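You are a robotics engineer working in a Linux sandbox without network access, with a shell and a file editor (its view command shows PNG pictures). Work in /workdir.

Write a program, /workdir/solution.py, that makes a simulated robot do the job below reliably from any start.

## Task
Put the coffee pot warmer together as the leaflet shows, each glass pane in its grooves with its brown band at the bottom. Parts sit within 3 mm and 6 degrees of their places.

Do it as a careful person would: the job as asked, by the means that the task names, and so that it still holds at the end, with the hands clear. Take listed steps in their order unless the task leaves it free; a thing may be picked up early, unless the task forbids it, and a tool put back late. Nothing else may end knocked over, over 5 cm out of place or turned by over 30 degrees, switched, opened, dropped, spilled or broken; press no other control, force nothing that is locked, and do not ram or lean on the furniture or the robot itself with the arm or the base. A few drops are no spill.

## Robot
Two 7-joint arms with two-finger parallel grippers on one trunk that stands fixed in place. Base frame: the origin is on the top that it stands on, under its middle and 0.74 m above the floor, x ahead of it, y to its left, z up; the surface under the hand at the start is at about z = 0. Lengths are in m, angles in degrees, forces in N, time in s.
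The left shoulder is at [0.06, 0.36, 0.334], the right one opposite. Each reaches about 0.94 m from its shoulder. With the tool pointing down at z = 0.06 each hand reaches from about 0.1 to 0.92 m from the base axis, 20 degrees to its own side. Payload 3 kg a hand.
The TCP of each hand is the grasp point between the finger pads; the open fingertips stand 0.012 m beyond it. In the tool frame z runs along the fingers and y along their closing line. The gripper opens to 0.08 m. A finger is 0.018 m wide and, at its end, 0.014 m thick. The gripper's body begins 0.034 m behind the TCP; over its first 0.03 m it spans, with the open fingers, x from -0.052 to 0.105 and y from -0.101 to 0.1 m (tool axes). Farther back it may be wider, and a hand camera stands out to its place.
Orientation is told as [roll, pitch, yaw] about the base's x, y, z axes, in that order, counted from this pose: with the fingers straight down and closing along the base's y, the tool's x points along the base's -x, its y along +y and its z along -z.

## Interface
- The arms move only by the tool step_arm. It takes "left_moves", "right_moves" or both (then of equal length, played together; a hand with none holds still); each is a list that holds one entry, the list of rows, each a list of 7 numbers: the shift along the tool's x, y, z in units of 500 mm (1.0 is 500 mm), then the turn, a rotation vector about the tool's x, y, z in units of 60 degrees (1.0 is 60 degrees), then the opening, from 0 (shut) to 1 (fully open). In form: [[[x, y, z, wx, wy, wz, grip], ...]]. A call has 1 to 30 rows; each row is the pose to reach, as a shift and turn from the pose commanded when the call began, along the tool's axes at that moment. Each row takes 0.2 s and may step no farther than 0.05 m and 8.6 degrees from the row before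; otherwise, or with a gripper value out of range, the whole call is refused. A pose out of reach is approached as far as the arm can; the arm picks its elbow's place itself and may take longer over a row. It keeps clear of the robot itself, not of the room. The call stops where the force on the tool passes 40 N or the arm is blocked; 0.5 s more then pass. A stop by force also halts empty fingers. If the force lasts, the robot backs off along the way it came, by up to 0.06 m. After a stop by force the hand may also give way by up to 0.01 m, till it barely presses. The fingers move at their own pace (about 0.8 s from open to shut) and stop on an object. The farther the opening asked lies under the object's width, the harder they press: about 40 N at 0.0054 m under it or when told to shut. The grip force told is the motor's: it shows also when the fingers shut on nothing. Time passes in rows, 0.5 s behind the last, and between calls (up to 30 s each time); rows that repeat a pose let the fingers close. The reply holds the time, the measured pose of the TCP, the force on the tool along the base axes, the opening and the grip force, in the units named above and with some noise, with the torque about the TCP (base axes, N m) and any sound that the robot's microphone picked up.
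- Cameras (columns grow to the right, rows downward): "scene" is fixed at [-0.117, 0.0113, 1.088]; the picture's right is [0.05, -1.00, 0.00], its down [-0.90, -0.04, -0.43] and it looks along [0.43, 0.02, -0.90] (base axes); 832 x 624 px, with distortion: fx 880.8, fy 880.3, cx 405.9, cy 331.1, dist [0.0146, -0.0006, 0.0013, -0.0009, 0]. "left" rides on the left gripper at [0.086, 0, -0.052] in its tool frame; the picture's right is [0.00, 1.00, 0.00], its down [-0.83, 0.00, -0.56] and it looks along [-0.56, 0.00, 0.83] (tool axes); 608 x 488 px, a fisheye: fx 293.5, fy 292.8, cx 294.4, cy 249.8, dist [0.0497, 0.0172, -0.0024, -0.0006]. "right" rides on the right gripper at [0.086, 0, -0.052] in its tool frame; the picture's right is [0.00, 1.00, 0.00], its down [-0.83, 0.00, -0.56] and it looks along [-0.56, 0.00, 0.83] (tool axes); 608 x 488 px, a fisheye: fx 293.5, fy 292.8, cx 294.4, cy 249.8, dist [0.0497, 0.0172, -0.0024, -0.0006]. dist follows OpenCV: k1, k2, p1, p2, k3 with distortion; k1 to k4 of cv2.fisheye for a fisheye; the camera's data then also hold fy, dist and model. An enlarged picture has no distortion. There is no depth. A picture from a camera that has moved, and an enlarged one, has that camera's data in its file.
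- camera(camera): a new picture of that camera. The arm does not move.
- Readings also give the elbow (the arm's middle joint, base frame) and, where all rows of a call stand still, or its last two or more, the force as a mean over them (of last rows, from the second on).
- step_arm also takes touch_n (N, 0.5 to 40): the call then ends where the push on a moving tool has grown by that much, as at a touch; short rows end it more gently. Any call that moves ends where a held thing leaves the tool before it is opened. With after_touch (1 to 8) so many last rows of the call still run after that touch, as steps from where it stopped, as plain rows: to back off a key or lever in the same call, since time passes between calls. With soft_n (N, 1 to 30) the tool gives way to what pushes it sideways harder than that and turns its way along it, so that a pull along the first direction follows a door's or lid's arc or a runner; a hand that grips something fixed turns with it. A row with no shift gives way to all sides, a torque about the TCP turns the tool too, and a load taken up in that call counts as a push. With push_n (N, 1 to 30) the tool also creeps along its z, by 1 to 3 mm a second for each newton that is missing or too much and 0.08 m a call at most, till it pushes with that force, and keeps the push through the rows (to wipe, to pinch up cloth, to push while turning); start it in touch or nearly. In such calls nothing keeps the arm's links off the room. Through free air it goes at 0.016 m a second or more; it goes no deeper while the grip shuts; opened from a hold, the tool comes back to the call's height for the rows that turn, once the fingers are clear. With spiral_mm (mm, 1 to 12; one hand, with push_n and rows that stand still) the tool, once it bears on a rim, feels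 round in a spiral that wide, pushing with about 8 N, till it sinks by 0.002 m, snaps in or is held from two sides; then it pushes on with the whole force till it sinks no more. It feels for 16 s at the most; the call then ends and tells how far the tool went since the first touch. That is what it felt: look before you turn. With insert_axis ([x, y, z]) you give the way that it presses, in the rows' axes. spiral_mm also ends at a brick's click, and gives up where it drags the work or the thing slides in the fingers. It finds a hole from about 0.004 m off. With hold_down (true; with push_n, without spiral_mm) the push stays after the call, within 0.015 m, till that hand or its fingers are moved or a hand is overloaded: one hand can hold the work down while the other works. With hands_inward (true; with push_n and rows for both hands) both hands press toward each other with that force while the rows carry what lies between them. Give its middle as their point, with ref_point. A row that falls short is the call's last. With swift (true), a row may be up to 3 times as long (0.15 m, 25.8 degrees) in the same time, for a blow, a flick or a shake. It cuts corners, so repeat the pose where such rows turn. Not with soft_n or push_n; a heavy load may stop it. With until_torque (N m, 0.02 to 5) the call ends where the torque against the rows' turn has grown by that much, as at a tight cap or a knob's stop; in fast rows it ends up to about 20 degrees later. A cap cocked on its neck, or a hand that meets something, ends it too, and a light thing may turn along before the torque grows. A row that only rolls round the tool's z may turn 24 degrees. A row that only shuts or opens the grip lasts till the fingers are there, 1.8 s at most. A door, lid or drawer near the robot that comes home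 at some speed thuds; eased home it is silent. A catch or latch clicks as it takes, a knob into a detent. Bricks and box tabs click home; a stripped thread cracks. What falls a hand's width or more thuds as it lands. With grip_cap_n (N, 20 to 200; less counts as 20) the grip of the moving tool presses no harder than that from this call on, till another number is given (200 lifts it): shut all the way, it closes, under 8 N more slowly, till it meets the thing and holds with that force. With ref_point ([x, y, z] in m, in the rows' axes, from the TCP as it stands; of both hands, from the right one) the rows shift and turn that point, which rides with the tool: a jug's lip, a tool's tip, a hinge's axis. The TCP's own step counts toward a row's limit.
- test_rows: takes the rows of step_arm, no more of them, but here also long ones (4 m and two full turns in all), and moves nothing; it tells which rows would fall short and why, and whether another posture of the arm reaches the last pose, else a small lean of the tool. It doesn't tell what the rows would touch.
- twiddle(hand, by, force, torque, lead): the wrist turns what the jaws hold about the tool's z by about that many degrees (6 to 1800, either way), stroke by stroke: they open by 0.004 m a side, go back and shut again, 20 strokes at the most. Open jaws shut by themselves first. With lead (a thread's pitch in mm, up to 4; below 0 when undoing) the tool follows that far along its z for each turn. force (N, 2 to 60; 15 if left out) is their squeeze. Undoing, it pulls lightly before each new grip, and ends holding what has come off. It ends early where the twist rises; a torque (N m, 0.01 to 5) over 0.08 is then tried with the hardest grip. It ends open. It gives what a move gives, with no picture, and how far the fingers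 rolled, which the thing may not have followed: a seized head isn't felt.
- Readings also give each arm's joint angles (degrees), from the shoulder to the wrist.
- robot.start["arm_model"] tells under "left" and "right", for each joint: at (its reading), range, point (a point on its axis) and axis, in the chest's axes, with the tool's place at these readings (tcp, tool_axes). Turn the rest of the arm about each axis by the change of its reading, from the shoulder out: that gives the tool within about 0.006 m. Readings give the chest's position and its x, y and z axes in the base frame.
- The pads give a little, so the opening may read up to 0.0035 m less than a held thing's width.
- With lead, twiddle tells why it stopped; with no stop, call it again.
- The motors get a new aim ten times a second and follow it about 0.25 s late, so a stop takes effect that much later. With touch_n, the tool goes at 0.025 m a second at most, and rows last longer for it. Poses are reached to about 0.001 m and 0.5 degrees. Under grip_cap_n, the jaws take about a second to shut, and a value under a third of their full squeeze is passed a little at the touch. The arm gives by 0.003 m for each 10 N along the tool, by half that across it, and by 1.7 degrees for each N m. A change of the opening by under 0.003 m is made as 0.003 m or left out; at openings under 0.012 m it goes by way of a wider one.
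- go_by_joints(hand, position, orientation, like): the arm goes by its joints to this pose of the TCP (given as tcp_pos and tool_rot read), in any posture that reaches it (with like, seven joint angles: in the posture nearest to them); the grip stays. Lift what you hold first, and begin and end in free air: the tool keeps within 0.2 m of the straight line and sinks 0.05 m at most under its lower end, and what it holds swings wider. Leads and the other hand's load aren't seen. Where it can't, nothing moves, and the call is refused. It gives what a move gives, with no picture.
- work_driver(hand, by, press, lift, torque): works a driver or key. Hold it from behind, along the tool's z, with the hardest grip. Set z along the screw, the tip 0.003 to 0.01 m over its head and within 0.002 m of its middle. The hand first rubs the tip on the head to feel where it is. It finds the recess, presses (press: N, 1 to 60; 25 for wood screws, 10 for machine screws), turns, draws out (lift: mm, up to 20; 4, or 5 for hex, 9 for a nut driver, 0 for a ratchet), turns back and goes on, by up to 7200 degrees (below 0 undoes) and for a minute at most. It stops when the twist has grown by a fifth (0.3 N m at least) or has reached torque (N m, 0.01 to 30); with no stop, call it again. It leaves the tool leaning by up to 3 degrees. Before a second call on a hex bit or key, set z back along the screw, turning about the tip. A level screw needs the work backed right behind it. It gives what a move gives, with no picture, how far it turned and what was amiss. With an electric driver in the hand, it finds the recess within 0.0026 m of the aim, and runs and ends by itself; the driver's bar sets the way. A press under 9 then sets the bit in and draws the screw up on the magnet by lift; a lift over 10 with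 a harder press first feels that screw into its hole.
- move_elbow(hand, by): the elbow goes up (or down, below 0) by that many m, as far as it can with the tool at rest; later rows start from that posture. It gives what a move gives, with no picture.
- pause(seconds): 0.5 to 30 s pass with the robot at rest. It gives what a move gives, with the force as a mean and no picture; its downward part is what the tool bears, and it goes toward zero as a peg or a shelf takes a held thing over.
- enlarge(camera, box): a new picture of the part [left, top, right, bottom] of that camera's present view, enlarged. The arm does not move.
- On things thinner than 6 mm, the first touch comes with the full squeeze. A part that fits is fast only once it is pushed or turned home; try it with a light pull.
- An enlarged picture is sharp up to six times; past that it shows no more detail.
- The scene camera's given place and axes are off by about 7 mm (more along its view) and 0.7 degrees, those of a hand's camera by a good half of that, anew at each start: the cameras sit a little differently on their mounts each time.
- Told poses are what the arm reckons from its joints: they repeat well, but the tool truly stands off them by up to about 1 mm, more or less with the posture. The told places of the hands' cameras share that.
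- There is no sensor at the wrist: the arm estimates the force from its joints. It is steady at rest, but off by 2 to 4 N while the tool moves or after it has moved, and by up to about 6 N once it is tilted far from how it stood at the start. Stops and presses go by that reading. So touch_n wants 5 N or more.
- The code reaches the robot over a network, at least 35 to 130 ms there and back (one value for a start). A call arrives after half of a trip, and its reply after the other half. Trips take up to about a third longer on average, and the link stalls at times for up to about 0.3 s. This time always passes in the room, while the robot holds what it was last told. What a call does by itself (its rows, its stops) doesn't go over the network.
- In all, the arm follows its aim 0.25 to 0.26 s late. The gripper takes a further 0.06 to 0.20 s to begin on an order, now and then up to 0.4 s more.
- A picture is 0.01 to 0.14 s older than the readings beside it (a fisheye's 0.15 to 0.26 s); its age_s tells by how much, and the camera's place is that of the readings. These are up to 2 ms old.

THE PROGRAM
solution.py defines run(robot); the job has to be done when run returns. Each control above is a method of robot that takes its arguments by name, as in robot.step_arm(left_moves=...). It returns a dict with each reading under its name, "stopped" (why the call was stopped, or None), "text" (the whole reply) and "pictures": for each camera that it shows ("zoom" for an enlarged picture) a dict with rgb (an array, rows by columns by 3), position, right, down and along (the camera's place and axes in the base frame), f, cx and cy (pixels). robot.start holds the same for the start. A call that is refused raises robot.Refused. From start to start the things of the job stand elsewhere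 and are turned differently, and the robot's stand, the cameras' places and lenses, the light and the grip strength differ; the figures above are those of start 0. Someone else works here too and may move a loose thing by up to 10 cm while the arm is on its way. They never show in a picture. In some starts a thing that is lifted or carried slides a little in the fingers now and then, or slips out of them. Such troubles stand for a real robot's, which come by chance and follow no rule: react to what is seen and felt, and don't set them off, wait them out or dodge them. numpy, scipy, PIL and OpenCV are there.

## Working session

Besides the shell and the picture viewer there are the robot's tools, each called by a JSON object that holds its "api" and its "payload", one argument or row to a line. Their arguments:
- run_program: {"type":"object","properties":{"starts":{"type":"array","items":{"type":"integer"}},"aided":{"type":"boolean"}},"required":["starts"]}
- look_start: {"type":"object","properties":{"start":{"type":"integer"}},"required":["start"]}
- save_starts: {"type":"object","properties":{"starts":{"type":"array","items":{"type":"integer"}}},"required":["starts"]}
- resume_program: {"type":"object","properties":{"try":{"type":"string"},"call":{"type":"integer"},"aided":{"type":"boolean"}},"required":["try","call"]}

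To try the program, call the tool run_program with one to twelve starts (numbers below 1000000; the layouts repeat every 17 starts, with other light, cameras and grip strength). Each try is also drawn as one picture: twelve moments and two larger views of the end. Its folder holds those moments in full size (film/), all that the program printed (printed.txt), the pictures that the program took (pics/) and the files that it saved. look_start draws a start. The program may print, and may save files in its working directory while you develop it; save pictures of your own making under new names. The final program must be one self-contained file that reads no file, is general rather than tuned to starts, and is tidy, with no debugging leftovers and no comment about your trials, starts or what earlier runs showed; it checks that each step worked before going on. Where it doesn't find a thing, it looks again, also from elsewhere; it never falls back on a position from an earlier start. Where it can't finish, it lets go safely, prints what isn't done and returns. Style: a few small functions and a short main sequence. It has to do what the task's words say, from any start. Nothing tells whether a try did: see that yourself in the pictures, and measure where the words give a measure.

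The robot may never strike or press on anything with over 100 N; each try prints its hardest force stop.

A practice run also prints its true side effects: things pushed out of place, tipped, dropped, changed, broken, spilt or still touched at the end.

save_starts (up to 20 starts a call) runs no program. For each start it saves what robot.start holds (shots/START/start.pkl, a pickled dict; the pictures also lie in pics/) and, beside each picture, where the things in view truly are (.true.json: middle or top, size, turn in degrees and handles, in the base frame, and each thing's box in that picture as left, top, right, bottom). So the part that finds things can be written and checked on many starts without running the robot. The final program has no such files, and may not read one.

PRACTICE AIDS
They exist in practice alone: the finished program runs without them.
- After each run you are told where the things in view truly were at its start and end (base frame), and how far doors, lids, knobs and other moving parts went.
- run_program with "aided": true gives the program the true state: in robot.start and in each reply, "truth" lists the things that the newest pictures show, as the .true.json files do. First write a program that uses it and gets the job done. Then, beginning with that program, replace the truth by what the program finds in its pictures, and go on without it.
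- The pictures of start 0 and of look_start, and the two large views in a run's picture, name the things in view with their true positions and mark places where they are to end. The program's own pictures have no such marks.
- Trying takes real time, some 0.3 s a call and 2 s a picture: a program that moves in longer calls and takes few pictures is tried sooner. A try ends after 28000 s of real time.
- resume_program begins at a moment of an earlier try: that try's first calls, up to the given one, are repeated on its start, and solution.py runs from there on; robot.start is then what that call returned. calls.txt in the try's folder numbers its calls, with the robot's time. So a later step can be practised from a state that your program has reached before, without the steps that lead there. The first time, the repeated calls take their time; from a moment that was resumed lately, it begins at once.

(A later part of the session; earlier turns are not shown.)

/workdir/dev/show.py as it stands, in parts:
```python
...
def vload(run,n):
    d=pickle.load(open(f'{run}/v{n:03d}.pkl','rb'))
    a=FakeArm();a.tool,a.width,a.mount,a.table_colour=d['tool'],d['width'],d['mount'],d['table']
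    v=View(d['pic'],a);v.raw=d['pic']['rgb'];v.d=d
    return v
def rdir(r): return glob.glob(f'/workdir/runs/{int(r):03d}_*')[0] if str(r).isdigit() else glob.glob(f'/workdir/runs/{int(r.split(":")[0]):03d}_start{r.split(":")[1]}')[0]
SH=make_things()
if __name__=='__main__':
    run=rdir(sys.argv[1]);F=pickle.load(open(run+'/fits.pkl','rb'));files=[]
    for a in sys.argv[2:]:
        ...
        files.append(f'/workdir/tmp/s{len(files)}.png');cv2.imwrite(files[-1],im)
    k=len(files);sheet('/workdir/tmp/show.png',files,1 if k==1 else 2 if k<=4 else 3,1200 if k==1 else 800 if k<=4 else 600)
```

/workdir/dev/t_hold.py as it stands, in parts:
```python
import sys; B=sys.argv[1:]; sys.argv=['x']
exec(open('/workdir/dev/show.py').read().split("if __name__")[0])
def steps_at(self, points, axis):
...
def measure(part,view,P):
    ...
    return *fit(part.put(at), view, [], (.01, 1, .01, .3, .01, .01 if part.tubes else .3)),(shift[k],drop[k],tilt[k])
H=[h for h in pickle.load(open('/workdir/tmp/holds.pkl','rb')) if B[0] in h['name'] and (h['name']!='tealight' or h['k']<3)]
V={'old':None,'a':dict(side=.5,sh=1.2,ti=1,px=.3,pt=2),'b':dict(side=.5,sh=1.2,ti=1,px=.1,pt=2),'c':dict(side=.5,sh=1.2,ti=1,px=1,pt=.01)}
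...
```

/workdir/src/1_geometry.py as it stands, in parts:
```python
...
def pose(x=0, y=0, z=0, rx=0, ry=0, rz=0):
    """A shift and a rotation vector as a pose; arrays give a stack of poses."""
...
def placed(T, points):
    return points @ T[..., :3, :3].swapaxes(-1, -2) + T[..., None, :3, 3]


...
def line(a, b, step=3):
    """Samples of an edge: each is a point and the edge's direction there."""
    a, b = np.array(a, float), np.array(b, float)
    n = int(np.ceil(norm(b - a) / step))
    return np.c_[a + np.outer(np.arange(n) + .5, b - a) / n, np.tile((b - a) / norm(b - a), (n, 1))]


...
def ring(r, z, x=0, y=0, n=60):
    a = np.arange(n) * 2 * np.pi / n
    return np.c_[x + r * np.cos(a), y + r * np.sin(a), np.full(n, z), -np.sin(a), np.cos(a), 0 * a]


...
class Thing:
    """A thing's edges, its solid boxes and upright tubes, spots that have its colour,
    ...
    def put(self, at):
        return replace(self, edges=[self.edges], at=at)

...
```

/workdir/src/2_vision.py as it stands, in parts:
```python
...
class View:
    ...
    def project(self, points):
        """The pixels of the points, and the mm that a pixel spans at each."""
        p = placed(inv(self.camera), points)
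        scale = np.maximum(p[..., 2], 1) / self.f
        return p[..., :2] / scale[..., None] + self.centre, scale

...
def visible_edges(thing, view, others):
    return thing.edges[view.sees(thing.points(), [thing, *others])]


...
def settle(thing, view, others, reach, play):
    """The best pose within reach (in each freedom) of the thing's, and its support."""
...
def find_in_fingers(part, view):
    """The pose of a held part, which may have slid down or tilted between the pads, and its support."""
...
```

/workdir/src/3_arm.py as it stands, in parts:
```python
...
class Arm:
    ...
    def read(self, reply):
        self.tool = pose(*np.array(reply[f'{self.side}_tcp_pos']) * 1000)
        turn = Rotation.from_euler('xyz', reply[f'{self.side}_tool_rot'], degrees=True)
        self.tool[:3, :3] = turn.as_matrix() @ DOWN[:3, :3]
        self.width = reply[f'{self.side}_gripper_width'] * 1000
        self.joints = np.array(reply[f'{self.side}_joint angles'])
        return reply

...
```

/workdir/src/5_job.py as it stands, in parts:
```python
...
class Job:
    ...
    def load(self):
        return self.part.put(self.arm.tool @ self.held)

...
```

```bash
cd /workdir; export OMP_NUM_THREADS=1; python - <<'E'
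exec(open('/workdir/dev/show.py').read().split("if __name__")[0])
ims=[]
for r,n in (('15:40',95),('13:3',84),('13:5',81),('15:44',95),('15:35',89),('15:43',76),('15:44',55),('15:35',71)):
    run=rdir(r);v=vload(run,n);F=pickle.load(open(run+'/fits.pkl','rb'));f=[f for f in F if f[0]==n and f[1]!='base' and f[1]!='frame']
    if not f: print(r,n);continue
    f=f[-1];v.arm.mount=f[6];t=SH[f[1]].put(f[3]);e=visible_edges(t,v,[]);e=e[abs(e[:,4])>.5]
    uv=v.project(placed(t.at,e[:,:3]))[0];ys=sorted(set(np.round(uv[:,1]/6)*6));col=[]
    pts=[uv[np.argsort(uv[:,1])[k]] for k in (3,len(uv)//2,-4)]
    for p in pts:
        c=cv2.getRectSubPix(v.raw[...,::-1].copy(),(33,33),tuple(map(float,p)));c=cv2.resize(c,None,fx=6,fy=6,interpolation=cv2.INTER_CUBIC);c=cv2.convertScaleAbs(c,alpha=1.5)
        cv2.line(c,(0,99),(25,99),(0,0,255),1);cv2.line(c,(173,99),(198,99),(0,0,255),1);col.append(c)
    ims.append(np.vstack(col));print(r,n,f[1],v.project(placed(t.at,e[:,:3]))[1][[0,-1]])
cv2.imwrite('tmp/show.png',np.hstack(ims))
E
```

```text
15:40 95 short bar [0.26 0.37]
13:3 84 short bar [0.32 0.21]
13:5 81 short bar [0.31 0.19]
15:44 95 short bar [0.23 0.19]
15:35 89 short bar [0.42 0.24]
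15:43 76 long pane 2 [0.36 0.32]
15:44 55 chimney [0.12 0.12]
15:35 71 short pane 1 [0.2  0.21]
```

View /workdir/tmp/show.png

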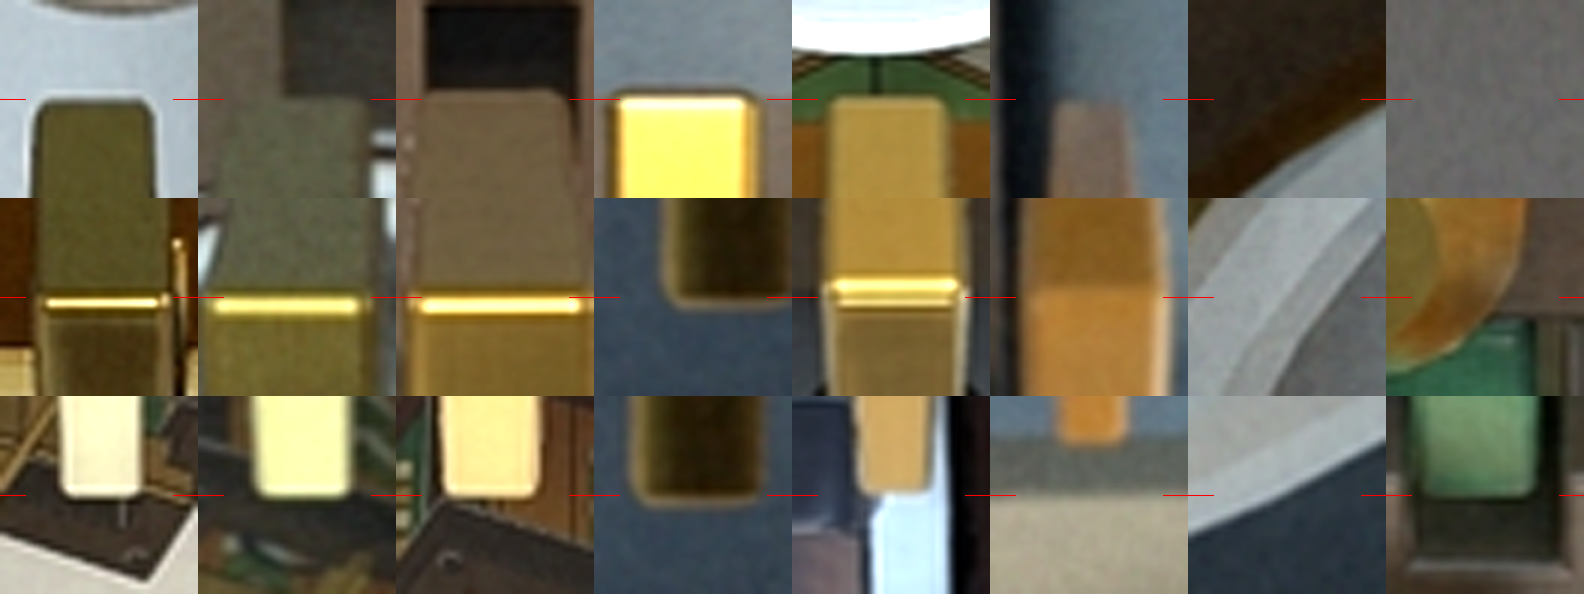

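```bash
cd /workdir; export OMP_NUM_THREADS=1; python - <<'E'
s=open('dev/t_hold.py').read()
s=s[:s.index("H=[h for")]+'''
def inset(t,b):
    e=t.edges.copy();c=abs(e[:,4])>.5;zm=e[:,2].max()/2
    if not t.tubes and t.name!='frame':
        e[c,0]-=b*np.sign(e[c,0]);e[c,2]-=b*np.sign(e[c,2]-zm)
    return replace(t,edges=[e])
H=[h for h in pickle.load(open('/workdir/tmp/holds.pkl','rb')) if B[0] in h['name'] and (h['k']<3 or h['k']%4==0 and h['name']!='tealight')]
D=dict(side=.5,sh=.4,ti=1.5,px=1,pt=.01,b=0.2)
V={'old':None}
for a in B[2:]: V[a]={**D,**eval(f'dict({a})')}
res={k:[] for k in V};import collections;cnt=collections.Counter((h['run'],h['name']) for h in H);W=np.array([cnt[h['run'],h['name']]**-.5 for h in H]);W/=W.sum()
for h in H:
    v=vload(h['run'],h['n']);v.arm.mount=h['mount'];part=SH[h['name']].put(v.hand.at@h['nom']);s=f"{h['run'][-11:]} {h['name']} v{h['n']} k{h['k']} T{h['o']['tilt']}";bad=0
    for key,P in V.items():
        at,sup,k=(*find_in_fingers(part,v),()) if P is None else measure(inset(part,P['b']),v,P)
        e=placed(at,np.array([[0,0,part.edges[:,2].max()/2]]))[0]-np.array(h['o']['centre'])*1000-h['me']
        tl=np.degrees(np.arccos(min(1,at[2,2])));r=(e[:2]@v.hand.at[:2,0]/norm(v.hand.at[:2,0]),e[2],tl-h['o']['tilt']);res[key].append(r)
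        s+=f' | {r[0]:4.1f} {r[1]:4.1f} {r[2]:4.1f} {sup:.2f}';bad=P and (bad or (abs(np.array(r))>(1.6,2.2,1.8)).any())
    if B[1]=='v' or B[1]=='b' and bad: print(s,np.array(k))
for k,r in res.items(): r=np.array(r);print(f'{k:28s} mean',W@r,'rms',(W@r**2)**.5,'med',np.median(abs(r),0),'gross',(abs(r)>(1.5,2.5,2)).sum(0),len(r))
'''
open('dev/t_hold.py','w').write(s)
E
(python dev/t_hold.py "bar" b "b=.2" "b=.2,side=0" "b=.2,px=.3,pt=.3" "b=.3,px=.5,pt=.5" > tmp/h1.txt &) ; python dev/t_hold.py "pane" b "b=.1" "b=.1,side=0" "b=.1,side=1" "b=.1,px=.3,pt=.3"; cat tmp/h1.txt
```

```text
/013_start0 short pane 1 v49 k2 T0 |  3.0  0.4  0.2 0.67 |  2.4  0.4  0.1 0.68 |  2.4  0.4  0.1 0.68 |  3.2  0.6  0.2 0.67 |  1.0 -0.3  0.4 0.72 [0.5 0.  0. ]
/013_start3 short pane 1 v64 k1 T0 | -0.3 -0.2  0.4 0.79 | -0.1 -0.4  0.6 0.79 | -0.1  0.0  0.4 0.78 | -0.1 -0.4  0.6 0.79 | -1.7 -1.3  1.1 0.79 [ 1.  0. -1.]
/013_start3 short pane 2 v70 k2 T0 |  0.0 -0.4  0.1 0.74 | -1.0 -0.8  0.0 0.75 | -1.0 -0.8  0.0 0.75 | -1.0 -0.8  0.0 0.75 | -2.1 -1.4  0.4 0.74 [1. 0. 0.]
/013_start4 short pane 1 v43 k2 T1 |  2.0  2.3 -0.6 0.74 |  1.5  1.0 -0.7 0.78 |  2.2  2.5 -0.6 0.74 |  1.5  1.0 -0.7 0.78 |  1.6  1.0 -0.7 0.78 [ 0.  -1.5  0. ]
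/013_start4 short pane 2 v85 k12 T0 |  2.8  1.2  0.9 0.79 |  0.0 -0.4  0.2 0.75 |  3.0  1.4  0.9 0.79 |  0.0 -0.4  0.2 0.75 | -0.2 -0.6  0.4 0.76 [0. 4. 0.]
015_start35 long pane 2 v64 k1 T1 | -1.8 -0.9 -0.6 0.75 | -1.6 -0.7 -0.6 0.75 | -1.6 -0.7 -0.6 0.75 | -1.6 -0.7 -0.6 0.75 | -1.5 -0.6 -0.4 0.75 [0. 0. 0.]
015_start43 long pane 2 v76 k1 T0 |  1.3  2.3  0.0 0.70 |  0.1 -0.4  0.0 0.77 |  1.4  2.5  0.0 0.69 |  0.1 -0.4  0.0 0.77 |  0.4 -0.2  0.2 0.79 [0. 2. 0.]
015_start43 long pane 2 v91 k16 T1 | -1.1 -2.8  0.3 0.66 | -0.6 -2.6  0.3 0.68 |  0.3 -2.1  0.3 0.75 | -0.6 -2.6  0.3 0.68 | -0.7 -2.8 -0.0 0.70 [-0.5  5.   0. ]
015_start43 long pane 2 v95 k20 T1 |  0.1 -2.3  0.3 0.76 |  0.3 -2.1  0.3 0.77 |  0.3 -2.1  0.3 0.77 |  0.3 -2.1  0.3 0.77 |  0.2 -2.2  0.3 0.76 [ 0. 11.  0.]
015_start43 long pane 2 v105 k1 T0 | -8.9 -7.2  6.1 0.55 | -8.7 -7.0  6.1 0.55 | -8.7 -7.0  6.1 0.55 | -7.3 -5.7  5.1 0.57 | -10.6 -7.6  6.1 0.49 [ 1.5  8.  -6. ]
015_start43 long pane 2 v106 k2 T6 | -1.1  2.5  2.9 0.75 | -1.5  4.4  4.9 0.68 | -1.5  4.4  4.9 0.68 | -1.5  4.4  4.9 0.68 | -5.1  3.1  5.2 0.60 [ 3. -4.  5.]
015_start43 long pane 2 v108 k4 T7 | -1.3  5.0  5.0 0.68 | -7.1 -6.8 -4.4 0.47 | -10.0 -9.7 -5.6 0.46 | -1.2  5.1  5.0 0.68 | -10.4 -8.3 -4.4 0.40 [ 3.   6.5 -4. ]
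015_start43 long pane 2 v112 k8 T11 | -9.5 -9.6 -4.8 0.43 | -9.4 -9.4 -4.9 0.44 | -9.4 -9.4 -4.8 0.43 | -9.4 -9.4 -4.9 0.44 | -9.3 -9.4 -4.8 0.44 [0.5 7.  0. ]
old                          mean [-0.2  -0.13  0.23] rms [1.13 1.07 0.73] med [0.39 0.36 0.26] gross [8 5 4] 126
b=.1                         mean [-0.13 -0.06  0.19] rms [1.14 1.06 0.76] med [0.36 0.29 0.24] gross [5 5 4] 126
b=.1,side=0                  mean [-0.11 -0.02  0.18] rms [1.26 1.2  0.79] med [0.37 0.3  0.24] gross [7 5 4] 126
b=.1,side=1                  mean [-0.09 -0.01  0.24] rms [1.01 0.99 0.75] med [0.38 0.3  0.24] gross [4 5 4] 126
b=.1,px=.3,pt=.3             mean [-0.28 -0.15  0.19] rms [1.35 1.12 0.77] med [0.43 0.33 0.27] gross [7 5 4] 126Traceback (most recent call last):
  File "/workdir/dev/t_hold.py", line 47, in <module>
    at,sup,k=(*find_in_fingers(part,v),()) if P is None else measure(inset(part,P['b']),v,P)
                                                             ~~~~~~~^^^^^^^^^^^^^^^^^^^^^^^^
  File "/workdir/dev/t_hold.py", line 22, in measure
    near=~cross&(norm(edges[:,None,:3]-edges[cross,:3],axis=2).min(1)<12)
                 ~~~~~~~~~~~~~~~~~~~~~~~~~~~~~~~~~~~~~~~~~~~~~~~~~^^^
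    return umr_minimum(a, axis, None, out, keepdims, initial, where)
ValueError: zero-size array to reduction operation minimum which has no identity
```

```bash
cd /workdir; export OMP_NUM_THREADS=1; grep -n "chimney" runs/015_start48/log.txt | cut -c1-170 | head -20; grep -h " fit " runs/01[345]*/log.txt | awk '{n=$5; if ($6 ~ /^(pane|bar)$/) n=n" "$6; for(i=6;i<=8;i++) if ($i ~ /^0\.[0-9][0-9]$/){print n, $i; break}}' | sort | awk '{k=$0; sub(/ [0-9.]+$/,"",k); a[k]=a[k]" "$NF} END{for(k in a) print k":"a[k]}' | cut -c1-200
```

```text
31:[96s c63]   search chimney 0.75 at[320.39 317.33  -0.02   0.  ] err[-0.6 -0.7 -0. ] tilt0
83:[303s c167]   v29 settle chimney 0.66 d[ 0.48  0.4   2.32 -0.01 -0.24 -0.  ] err[-0.2 -0.3  2.3] tilt0
84:[307s c170]   v30 settle chimney 0.68 d[ 0.03  0.21 -0.94 -0.03 -0.03 -0.  ] err[-0.2 -0.   1.4] tilt0
86:[313s c174] TOOK chimney ('right', np.float64(8.0), np.float64(0.0), array([ 0.62,  0.  , 41.61,  0.  , 12.  ,  0.  ]))
87:[319s c177]   v31 find_in_fingers chimney 0.48 d[-1.4  -0.49  0.56 -0.1  -0.99 -0.  ] err[ 0.6 -1.4  1.6] tilt0
89:[326s c181]   v32 find_in_fingers chimney 0.49 d[ 0.67  0.4  -0.88 -0.08  0.01 -0.  ] err[ 0.2 -0.5  1.1] tilt1
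97:[339s c192]   v33 fit chimney 0.32 d[ 0.11  0.02 -0.52 -0.23  0.32 -0.  ] err[-0.2 -1.4 -0.3] tilt0
98:[339s c192] TROUBLE the chimney is not seen in its place
109:[383s c222]   search chimney 0.61 at[212.9  -79.34  -0.12   0.  ] err[ -2.1  -0.3 -14.1] tilt0
110:[431s c230]   v38 settle chimney 0.40 d[ 1.71 -7.78  1.31 -0.03  0.   -0.  ] err[ -0.4  -8.1 -12.8] tilt0
111:[431s c230] TROUBLE the chimney is no longer where it was
122:[466s c257]   search chimney 0.61 at[214.33 -78.6   -0.05   0.  ] err[ -0.7   0.4 -14. ] tilt0
123:[513s c265]   v43 settle chimney 0.39 d[ 0.05 -8.55  1.15 -0.02  0.01 -0.  ] err[ -0.6  -8.1 -12.9] tilt0
124:[513s c265] TROUBLE the chimney is no longer where it was
135:[548s c292]   search chimney 0.60 at[213.3  -79.14  -0.08   0.  ] err[ -1.7  -0.1 -14.1] tilt0
136:[594s c300]   v48 settle chimney 0.40 d[ 1.19 -7.9   1.13 -0.03  0.01 -0.  ] err[ -0.5  -8.  -12.9] tilt0
137:[594s c300] TROUBLE the chimney is no longer where it was
long pane: 0.57 0.59 0.63 0.64 0.64 0.66 0.68 0.68 0.69 0.69 0.69 0.70 0.70 0.70 0.70 0.71 0.71 0.72 0.72 0.73 0.73 0.75 0.76 0.76 0.77 0.78 0.78 0.79 0.79 0.79 0.80 0.80 0.81 0.81 0.81 0.82 0.82 0.82
chimney: 0.32 0.46 0.51 0.55 0.61 0.61 0.63 0.63 0.63 0.63 0.65 0.65 0.65 0.66 0.66 0.67 0.69 0.70 0.70 0.71 0.74 0.75 0.77
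tealight: 0.44 0.63 0.64 0.66 0.69 0.69 0.70 0.70 0.71 0.71 0.72 0.72 0.73 0.73 0.73 0.77 0.77 0.78 0.78 0.80 0.80 0.80
frame: 0.84 0.87 0.87 0.88 0.90 0.90 0.90 0.90 0.90 0.92 0.94
short pane: 0.51 0.63 0.66 0.66 0.67 0.68 0.69 0.71 0.71 0.71 0.72 0.72 0.72 0.74 0.75 0.75 0.76 0.76 0.76 0.77 0.77 0.78 0.78 0.78 0.79 0.79 0.79 0.79 0.80 0.80 0.80 0.80 0.80 0.81 0.81 0.81 0.81 0.8
cup: 0.60 0.63 0.67 0.68 0.70 0.70 0.73 0.78 0.81 0.83 0.84 0.85 0.85 0.85 0.85 0.85 0.85 0.85 0.86 0.86 0.86 0.86 0.87 0.87 0.87 0.89 0.89 0.89
short bar: 0.50 0.58 0.59 0.65 0.69 0.72 0.73 0.77 0.77 0.78
long bar: 0.72 0.74 0.78 0.80 0.82 0.83 0.84 0.84 0.85
```

```bash
cd /workdir; export OMP_NUM_THREADS=1; python dev/show.py 15:48 30 32 33 33r; sed -n 86,97p runs/015_start48/log.txt | cut -c1-170
```

```text
[313s c174] TOOK chimney ('right', np.float64(8.0), np.float64(0.0), array([ 0.62,  0.  , 41.61,  0.  , 12.  ,  0.  ]))
[319s c177]   v31 find_in_fingers chimney 0.48 d[-1.4  -0.49  0.56 -0.1  -0.99 -0.  ] err[ 0.6 -1.4  1.6] tilt0
[319s c177]   v31 settle base 0.72 d[-0.9  -0.89  0.11 -0.13  0.01  0.14] err[ 0.1 -0.6 -5. ] tilt0
[326s c181]   v32 find_in_fingers chimney 0.49 d[ 0.67  0.4  -0.88 -0.08  0.01 -0.  ] err[ 0.2 -0.5  1.1] tilt1
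[326s c181]   v32 settle base 0.63 d[-0.21  0.15  0.22 -0.05 -0.03 -0.05] err[-0.1 -0.8 -4.8] tilt0
[328s c182]     move True z71.2 off[ 0.35 -0.1  -0.33] goal F[-0.9, 0.6, -0.7] w51.8
[329s c183]     move True z67.2 off[ 0.25 -0.2  -0.03] goal F[-1.7, 0.0, -1.0] w51.8
[330s c184]     move True z58.2 off[-0.05 -0.5   0.17] goal F[-0.7, -0.2, 0.2] w51.8
[332s c185]     move True z54.2 off[0.45 0.6  2.77] goal F[-1.7, -1.7, 12.6] w51.8
[334s c187] grip right 66 -> 65.8 F0.0 at[215.  -77.4  57. ]
[338s c190] elbow [-84.1   3.9 145.7 162.2 -15.1  33.6 -14.7]
[339s c192]   v33 fit chimney 0.32 d[ 0.11  0.02 -0.52 -0.23  0.32 -0.  ] err[-0.2 -1.4 -0.3] tilt0
```

View /workdir/tmp/show.png

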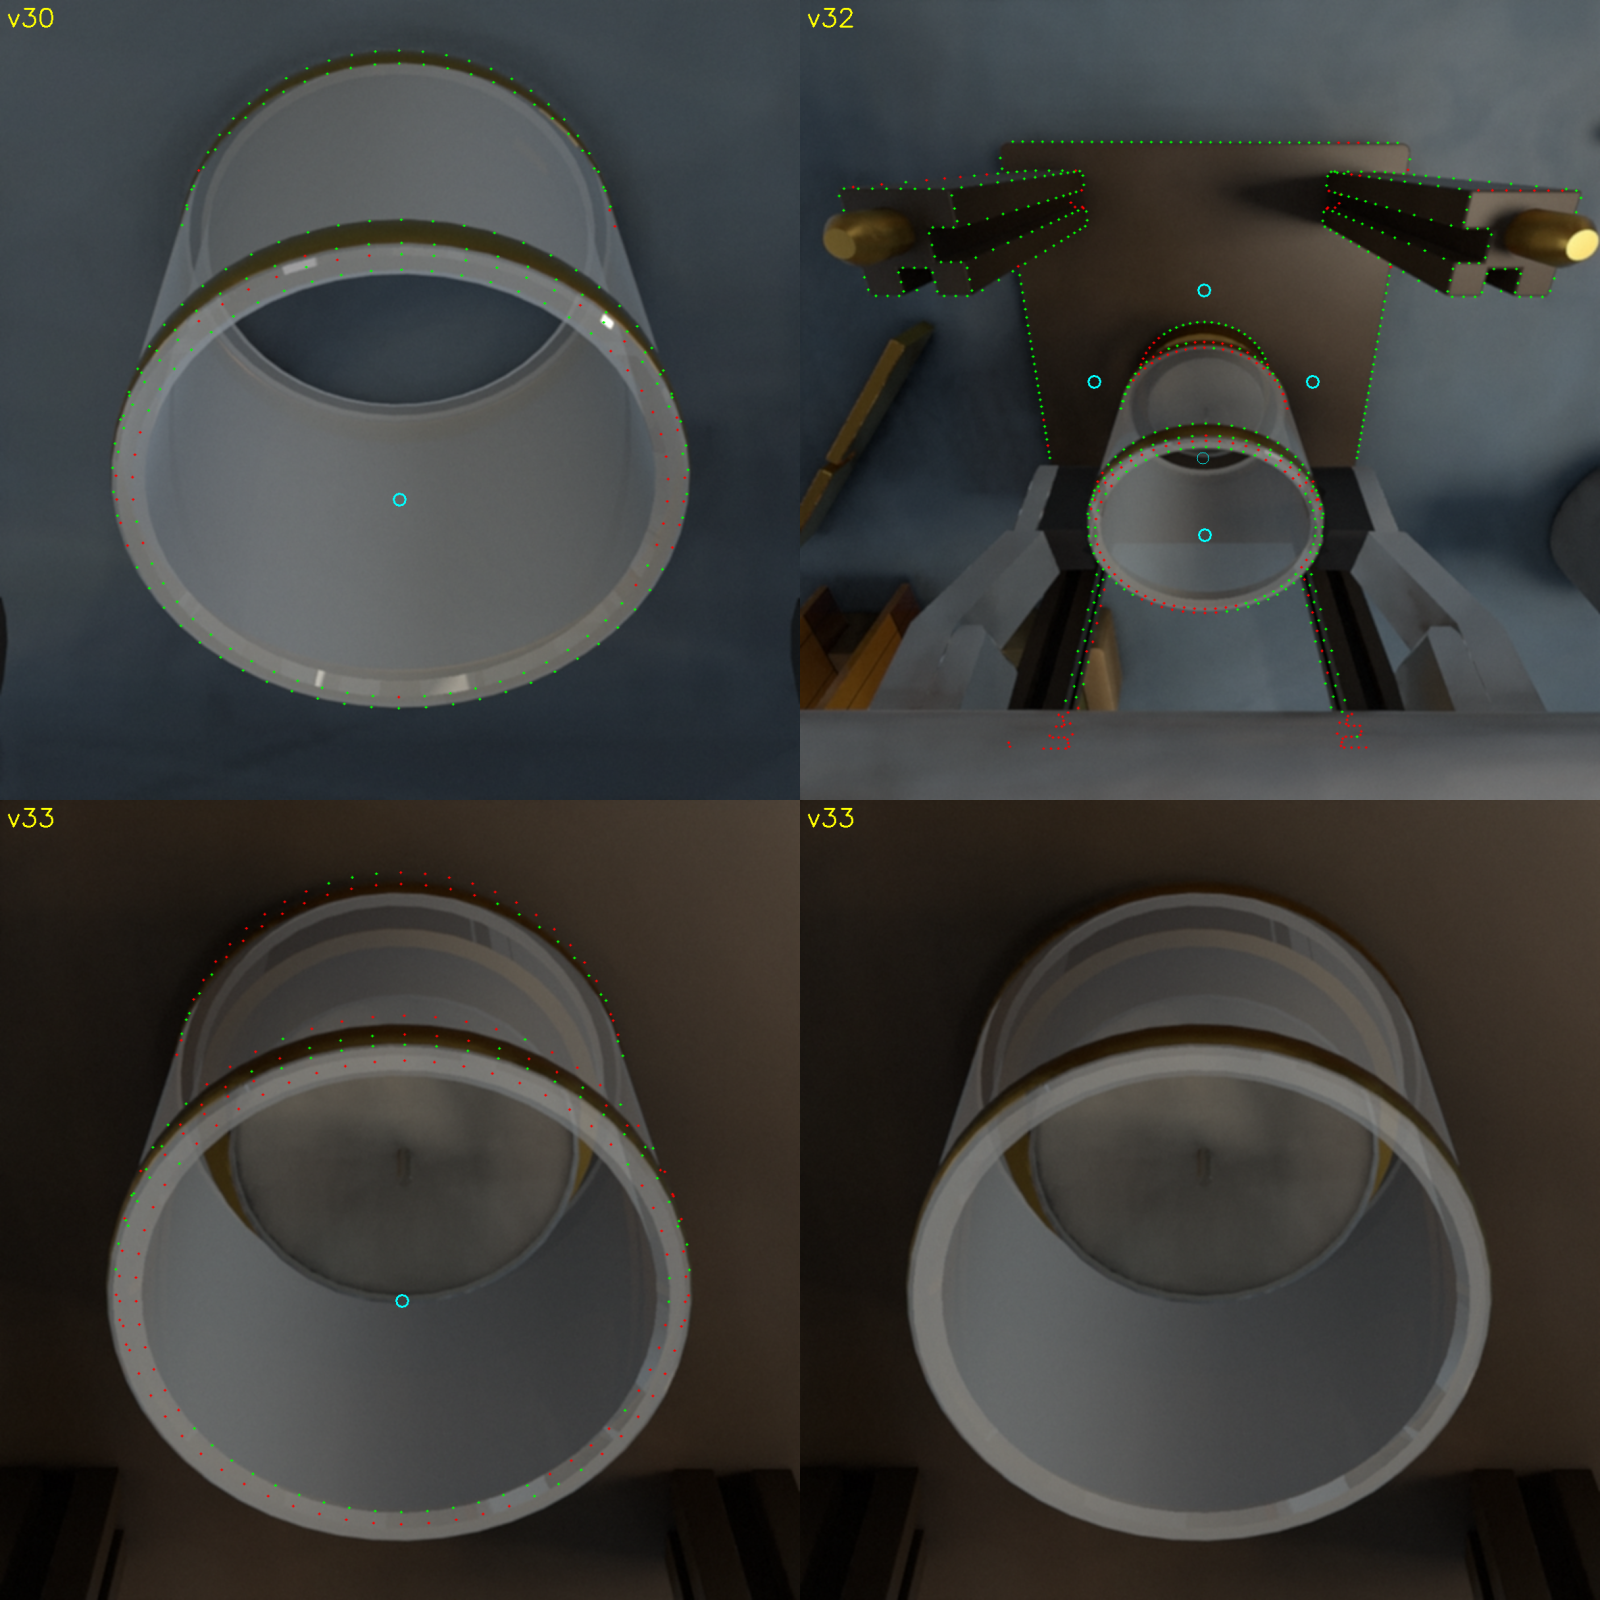

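```bash
cd /workdir; export OMP_NUM_THREADS=1; cat > dev/t_chim.py <<'E'
import sys; sys.argv=['x']
exec(open('/workdir/dev/show.py').read().split("if __name__")[0])
C=[]
for run in sorted(glob.glob('/workdir/runs/01[345]_*')):
    F=pickle.load(open(run+'/fits.pkl','rb'))
    for f in F:
        if f[1]=='chimney' and f[5]:
            v=vload(run,f[0]);v.arm.mount=f[6];o=[o for o in v.d['truth'] if 'chimney' in o['name']]
            if o and o[0]['tilt']==0 and abs(f[2][2,3]-o[0]['foot_top_z'][0]*1000)<5 and norm(f[3][:2,3]-np.array(o[0]['centre'][:2])*1000)<4: C.append((v,f,o[0]))
print(len(C))
def test(rings,tube):
    R=[]
    for v,f,o in C:
        t=Thing('chimney',[ring(*r) for r in rings],tubes=[tube],at=pose(*f[2][:2,3],o['foot_top_z'][0]*1000))
        at,s=settle(t,v,[],(4,4,0,0,0,0),(3,3,3,.1,.1,.01));R.append((*(at[:2,3]-np.array(o['centre'][:2])*1000),at[2,3]-o['foot_top_z'][0]*1000,s))
    R=np.array(R);print(rings,'mean',R.mean(0),'sd',R.std(0),'min s',np.sort(R[:,3])[:4],flush=True)
test([(25.9,46),(24.4,46),(26.4,1),(26.4,5),(26.4,41),(26.4,45)],(23.5,26.3,0,46))
test([(25.9,46),(23.5,45.3),(26.4,1),(26.4,5),(26.4,41),(26.4,45)],(23.5,26.3,0,45.4))
test([(26,46),(23.5,46),(26.4,1),(26.4,5),(26.4,41),(26.4,45)],(23.5,26.3,0,46))
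test([(26.3,45.6),(23.5,45.6),(26.4,1),(26.4,5),(26.4,41)],(23.5,26.3,0,45.6))
test([(26.5,45.3),(23.6,45.6),(26.5,1),(26.5,5),(26.5,41)],(23.6,26.3,0,45.4))
E
python dev/t_chim.py
```

```text
Traceback (most recent call last):
  File "/workdir/dev/t_chim.py", line 5, in <module>
    F=pickle.load(open(run+'/fits.pkl','rb'))
                  ~~~~^^^^^^^^^^^^^^^^^^^^^^
FileNotFoundError: [Errno 2] No such file or directory: '/workdir/runs/014_start6/fits.pkl'
```

```bash
cd /workdir; export OMP_NUM_THREADS=1; sed -i 's/01\[345\]_/01[35]_/' dev/t_chim.py; python dev/t_chim.py
```

```text
48
[(25.9, 46), (24.4, 46), (26.4, 1), (26.4, 5), (26.4, 41), (26.4, 45)] mean [-0.09 -0.02  0.91  0.69] sd [1.07 0.76 0.77 0.11] min s [0.4  0.42 0.42 0.43]
[(25.9, 46), (23.5, 45.3), (26.4, 1), (26.4, 5), (26.4, 41), (26.4, 45)] mean [-0.15 -0.04  1.05  0.65] sd [1.04 0.73 0.53 0.04] min s [0.56 0.57 0.58 0.59]
[(26, 46), (23.5, 46), (26.4, 1), (26.4, 5), (26.4, 41), (26.4, 45)] mean [-0.09  0.01  0.5   0.55] sd [0.98 0.68 0.82 0.06] min s [0.43 0.45 0.45 0.46]
[(26.3, 45.6), (23.5, 45.6), (26.4, 1), (26.4, 5), (26.4, 41)] mean [-0.12 -0.    0.56  0.61] sd [0.99 0.69 0.57 0.07] min s [0.44 0.46 0.48 0.5 ]
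[(26.5, 45.3), (23.6, 45.6), (26.5, 1), (26.5, 5), (26.5, 41)] mean [-0.04  0.01  0.14  0.65] sd [0.89 0.61 0.5  0.05] min s [0.52 0.52 0.53 0.57]
```

```bash
cd /workdir; export OMP_NUM_THREADS=1; python - <<'E'
s=open('dev/t_chim.py').read()
s=s[:s.index("test([(25.9")]+'''
test([(26.5,45.3),(23.5,45.3),(26.5,1),(26.5,5),(26.5,41)],(23.5,26.3,0,45.4))
test([(26.6,45.1),(23.6,45.3),(26.6,1),(26.6,5),(26.6,41)],(23.6,26.3,0,45.4))
test([(26,46),(23.6,45.3),(26.6,45),(26.6,1),(26.6,5),(26.6,41)],(23.6,26.3,0,45.4))
test([(26.1,46),(23.7,45.4),(26.6,45),(26.6,1),(26.6,5),(26.6,41)],(23.7,26.3,0,45.4))
test([(26.1,46),(23.7,45.4),(26.7,45),(26.7,1),(26.7,5),(26.7,41)],(23.7,26.3,0,45.4))
'''
open('dev/t_chim.py','w').write(s)
E
python dev/t_chim.py
```

```text
48
[(26.5, 45.3), (23.5, 45.3), (26.5, 1), (26.5, 5), (26.5, 41)] mean [-0.08 -0.    0.59  0.72] sd [0.93 0.64 0.37 0.06] min s [0.58 0.58 0.6  0.61]
[(26.6, 45.1), (23.6, 45.3), (26.6, 1), (26.6, 5), (26.6, 41)] mean [-0.01  0.03  0.24  0.7 ] sd [0.88 0.6  0.33 0.05] min s [0.57 0.6  0.62 0.63]
[(26, 46), (23.6, 45.3), (26.6, 45), (26.6, 1), (26.6, 5), (26.6, 41)] mean [-0.03  0.02  0.55  0.67] sd [0.9  0.61 0.34 0.04] min s [0.57 0.58 0.59 0.6 ]
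[(26.1, 46), (23.7, 45.4), (26.6, 45), (26.6, 1), (26.6, 5), (26.6, 41)] mean [-0.01  0.02  0.42  0.63] sd [0.89 0.6  0.35 0.04] min s [0.55 0.55 0.56 0.56]
[(26.1, 46), (23.7, 45.4), (26.7, 45), (26.7, 1), (26.7, 5), (26.7, 41)] mean [0.03 0.05 0.24 0.64] sd [0.87 0.58 0.28 0.04] min s [0.55 0.55 0.55 0.57]
```

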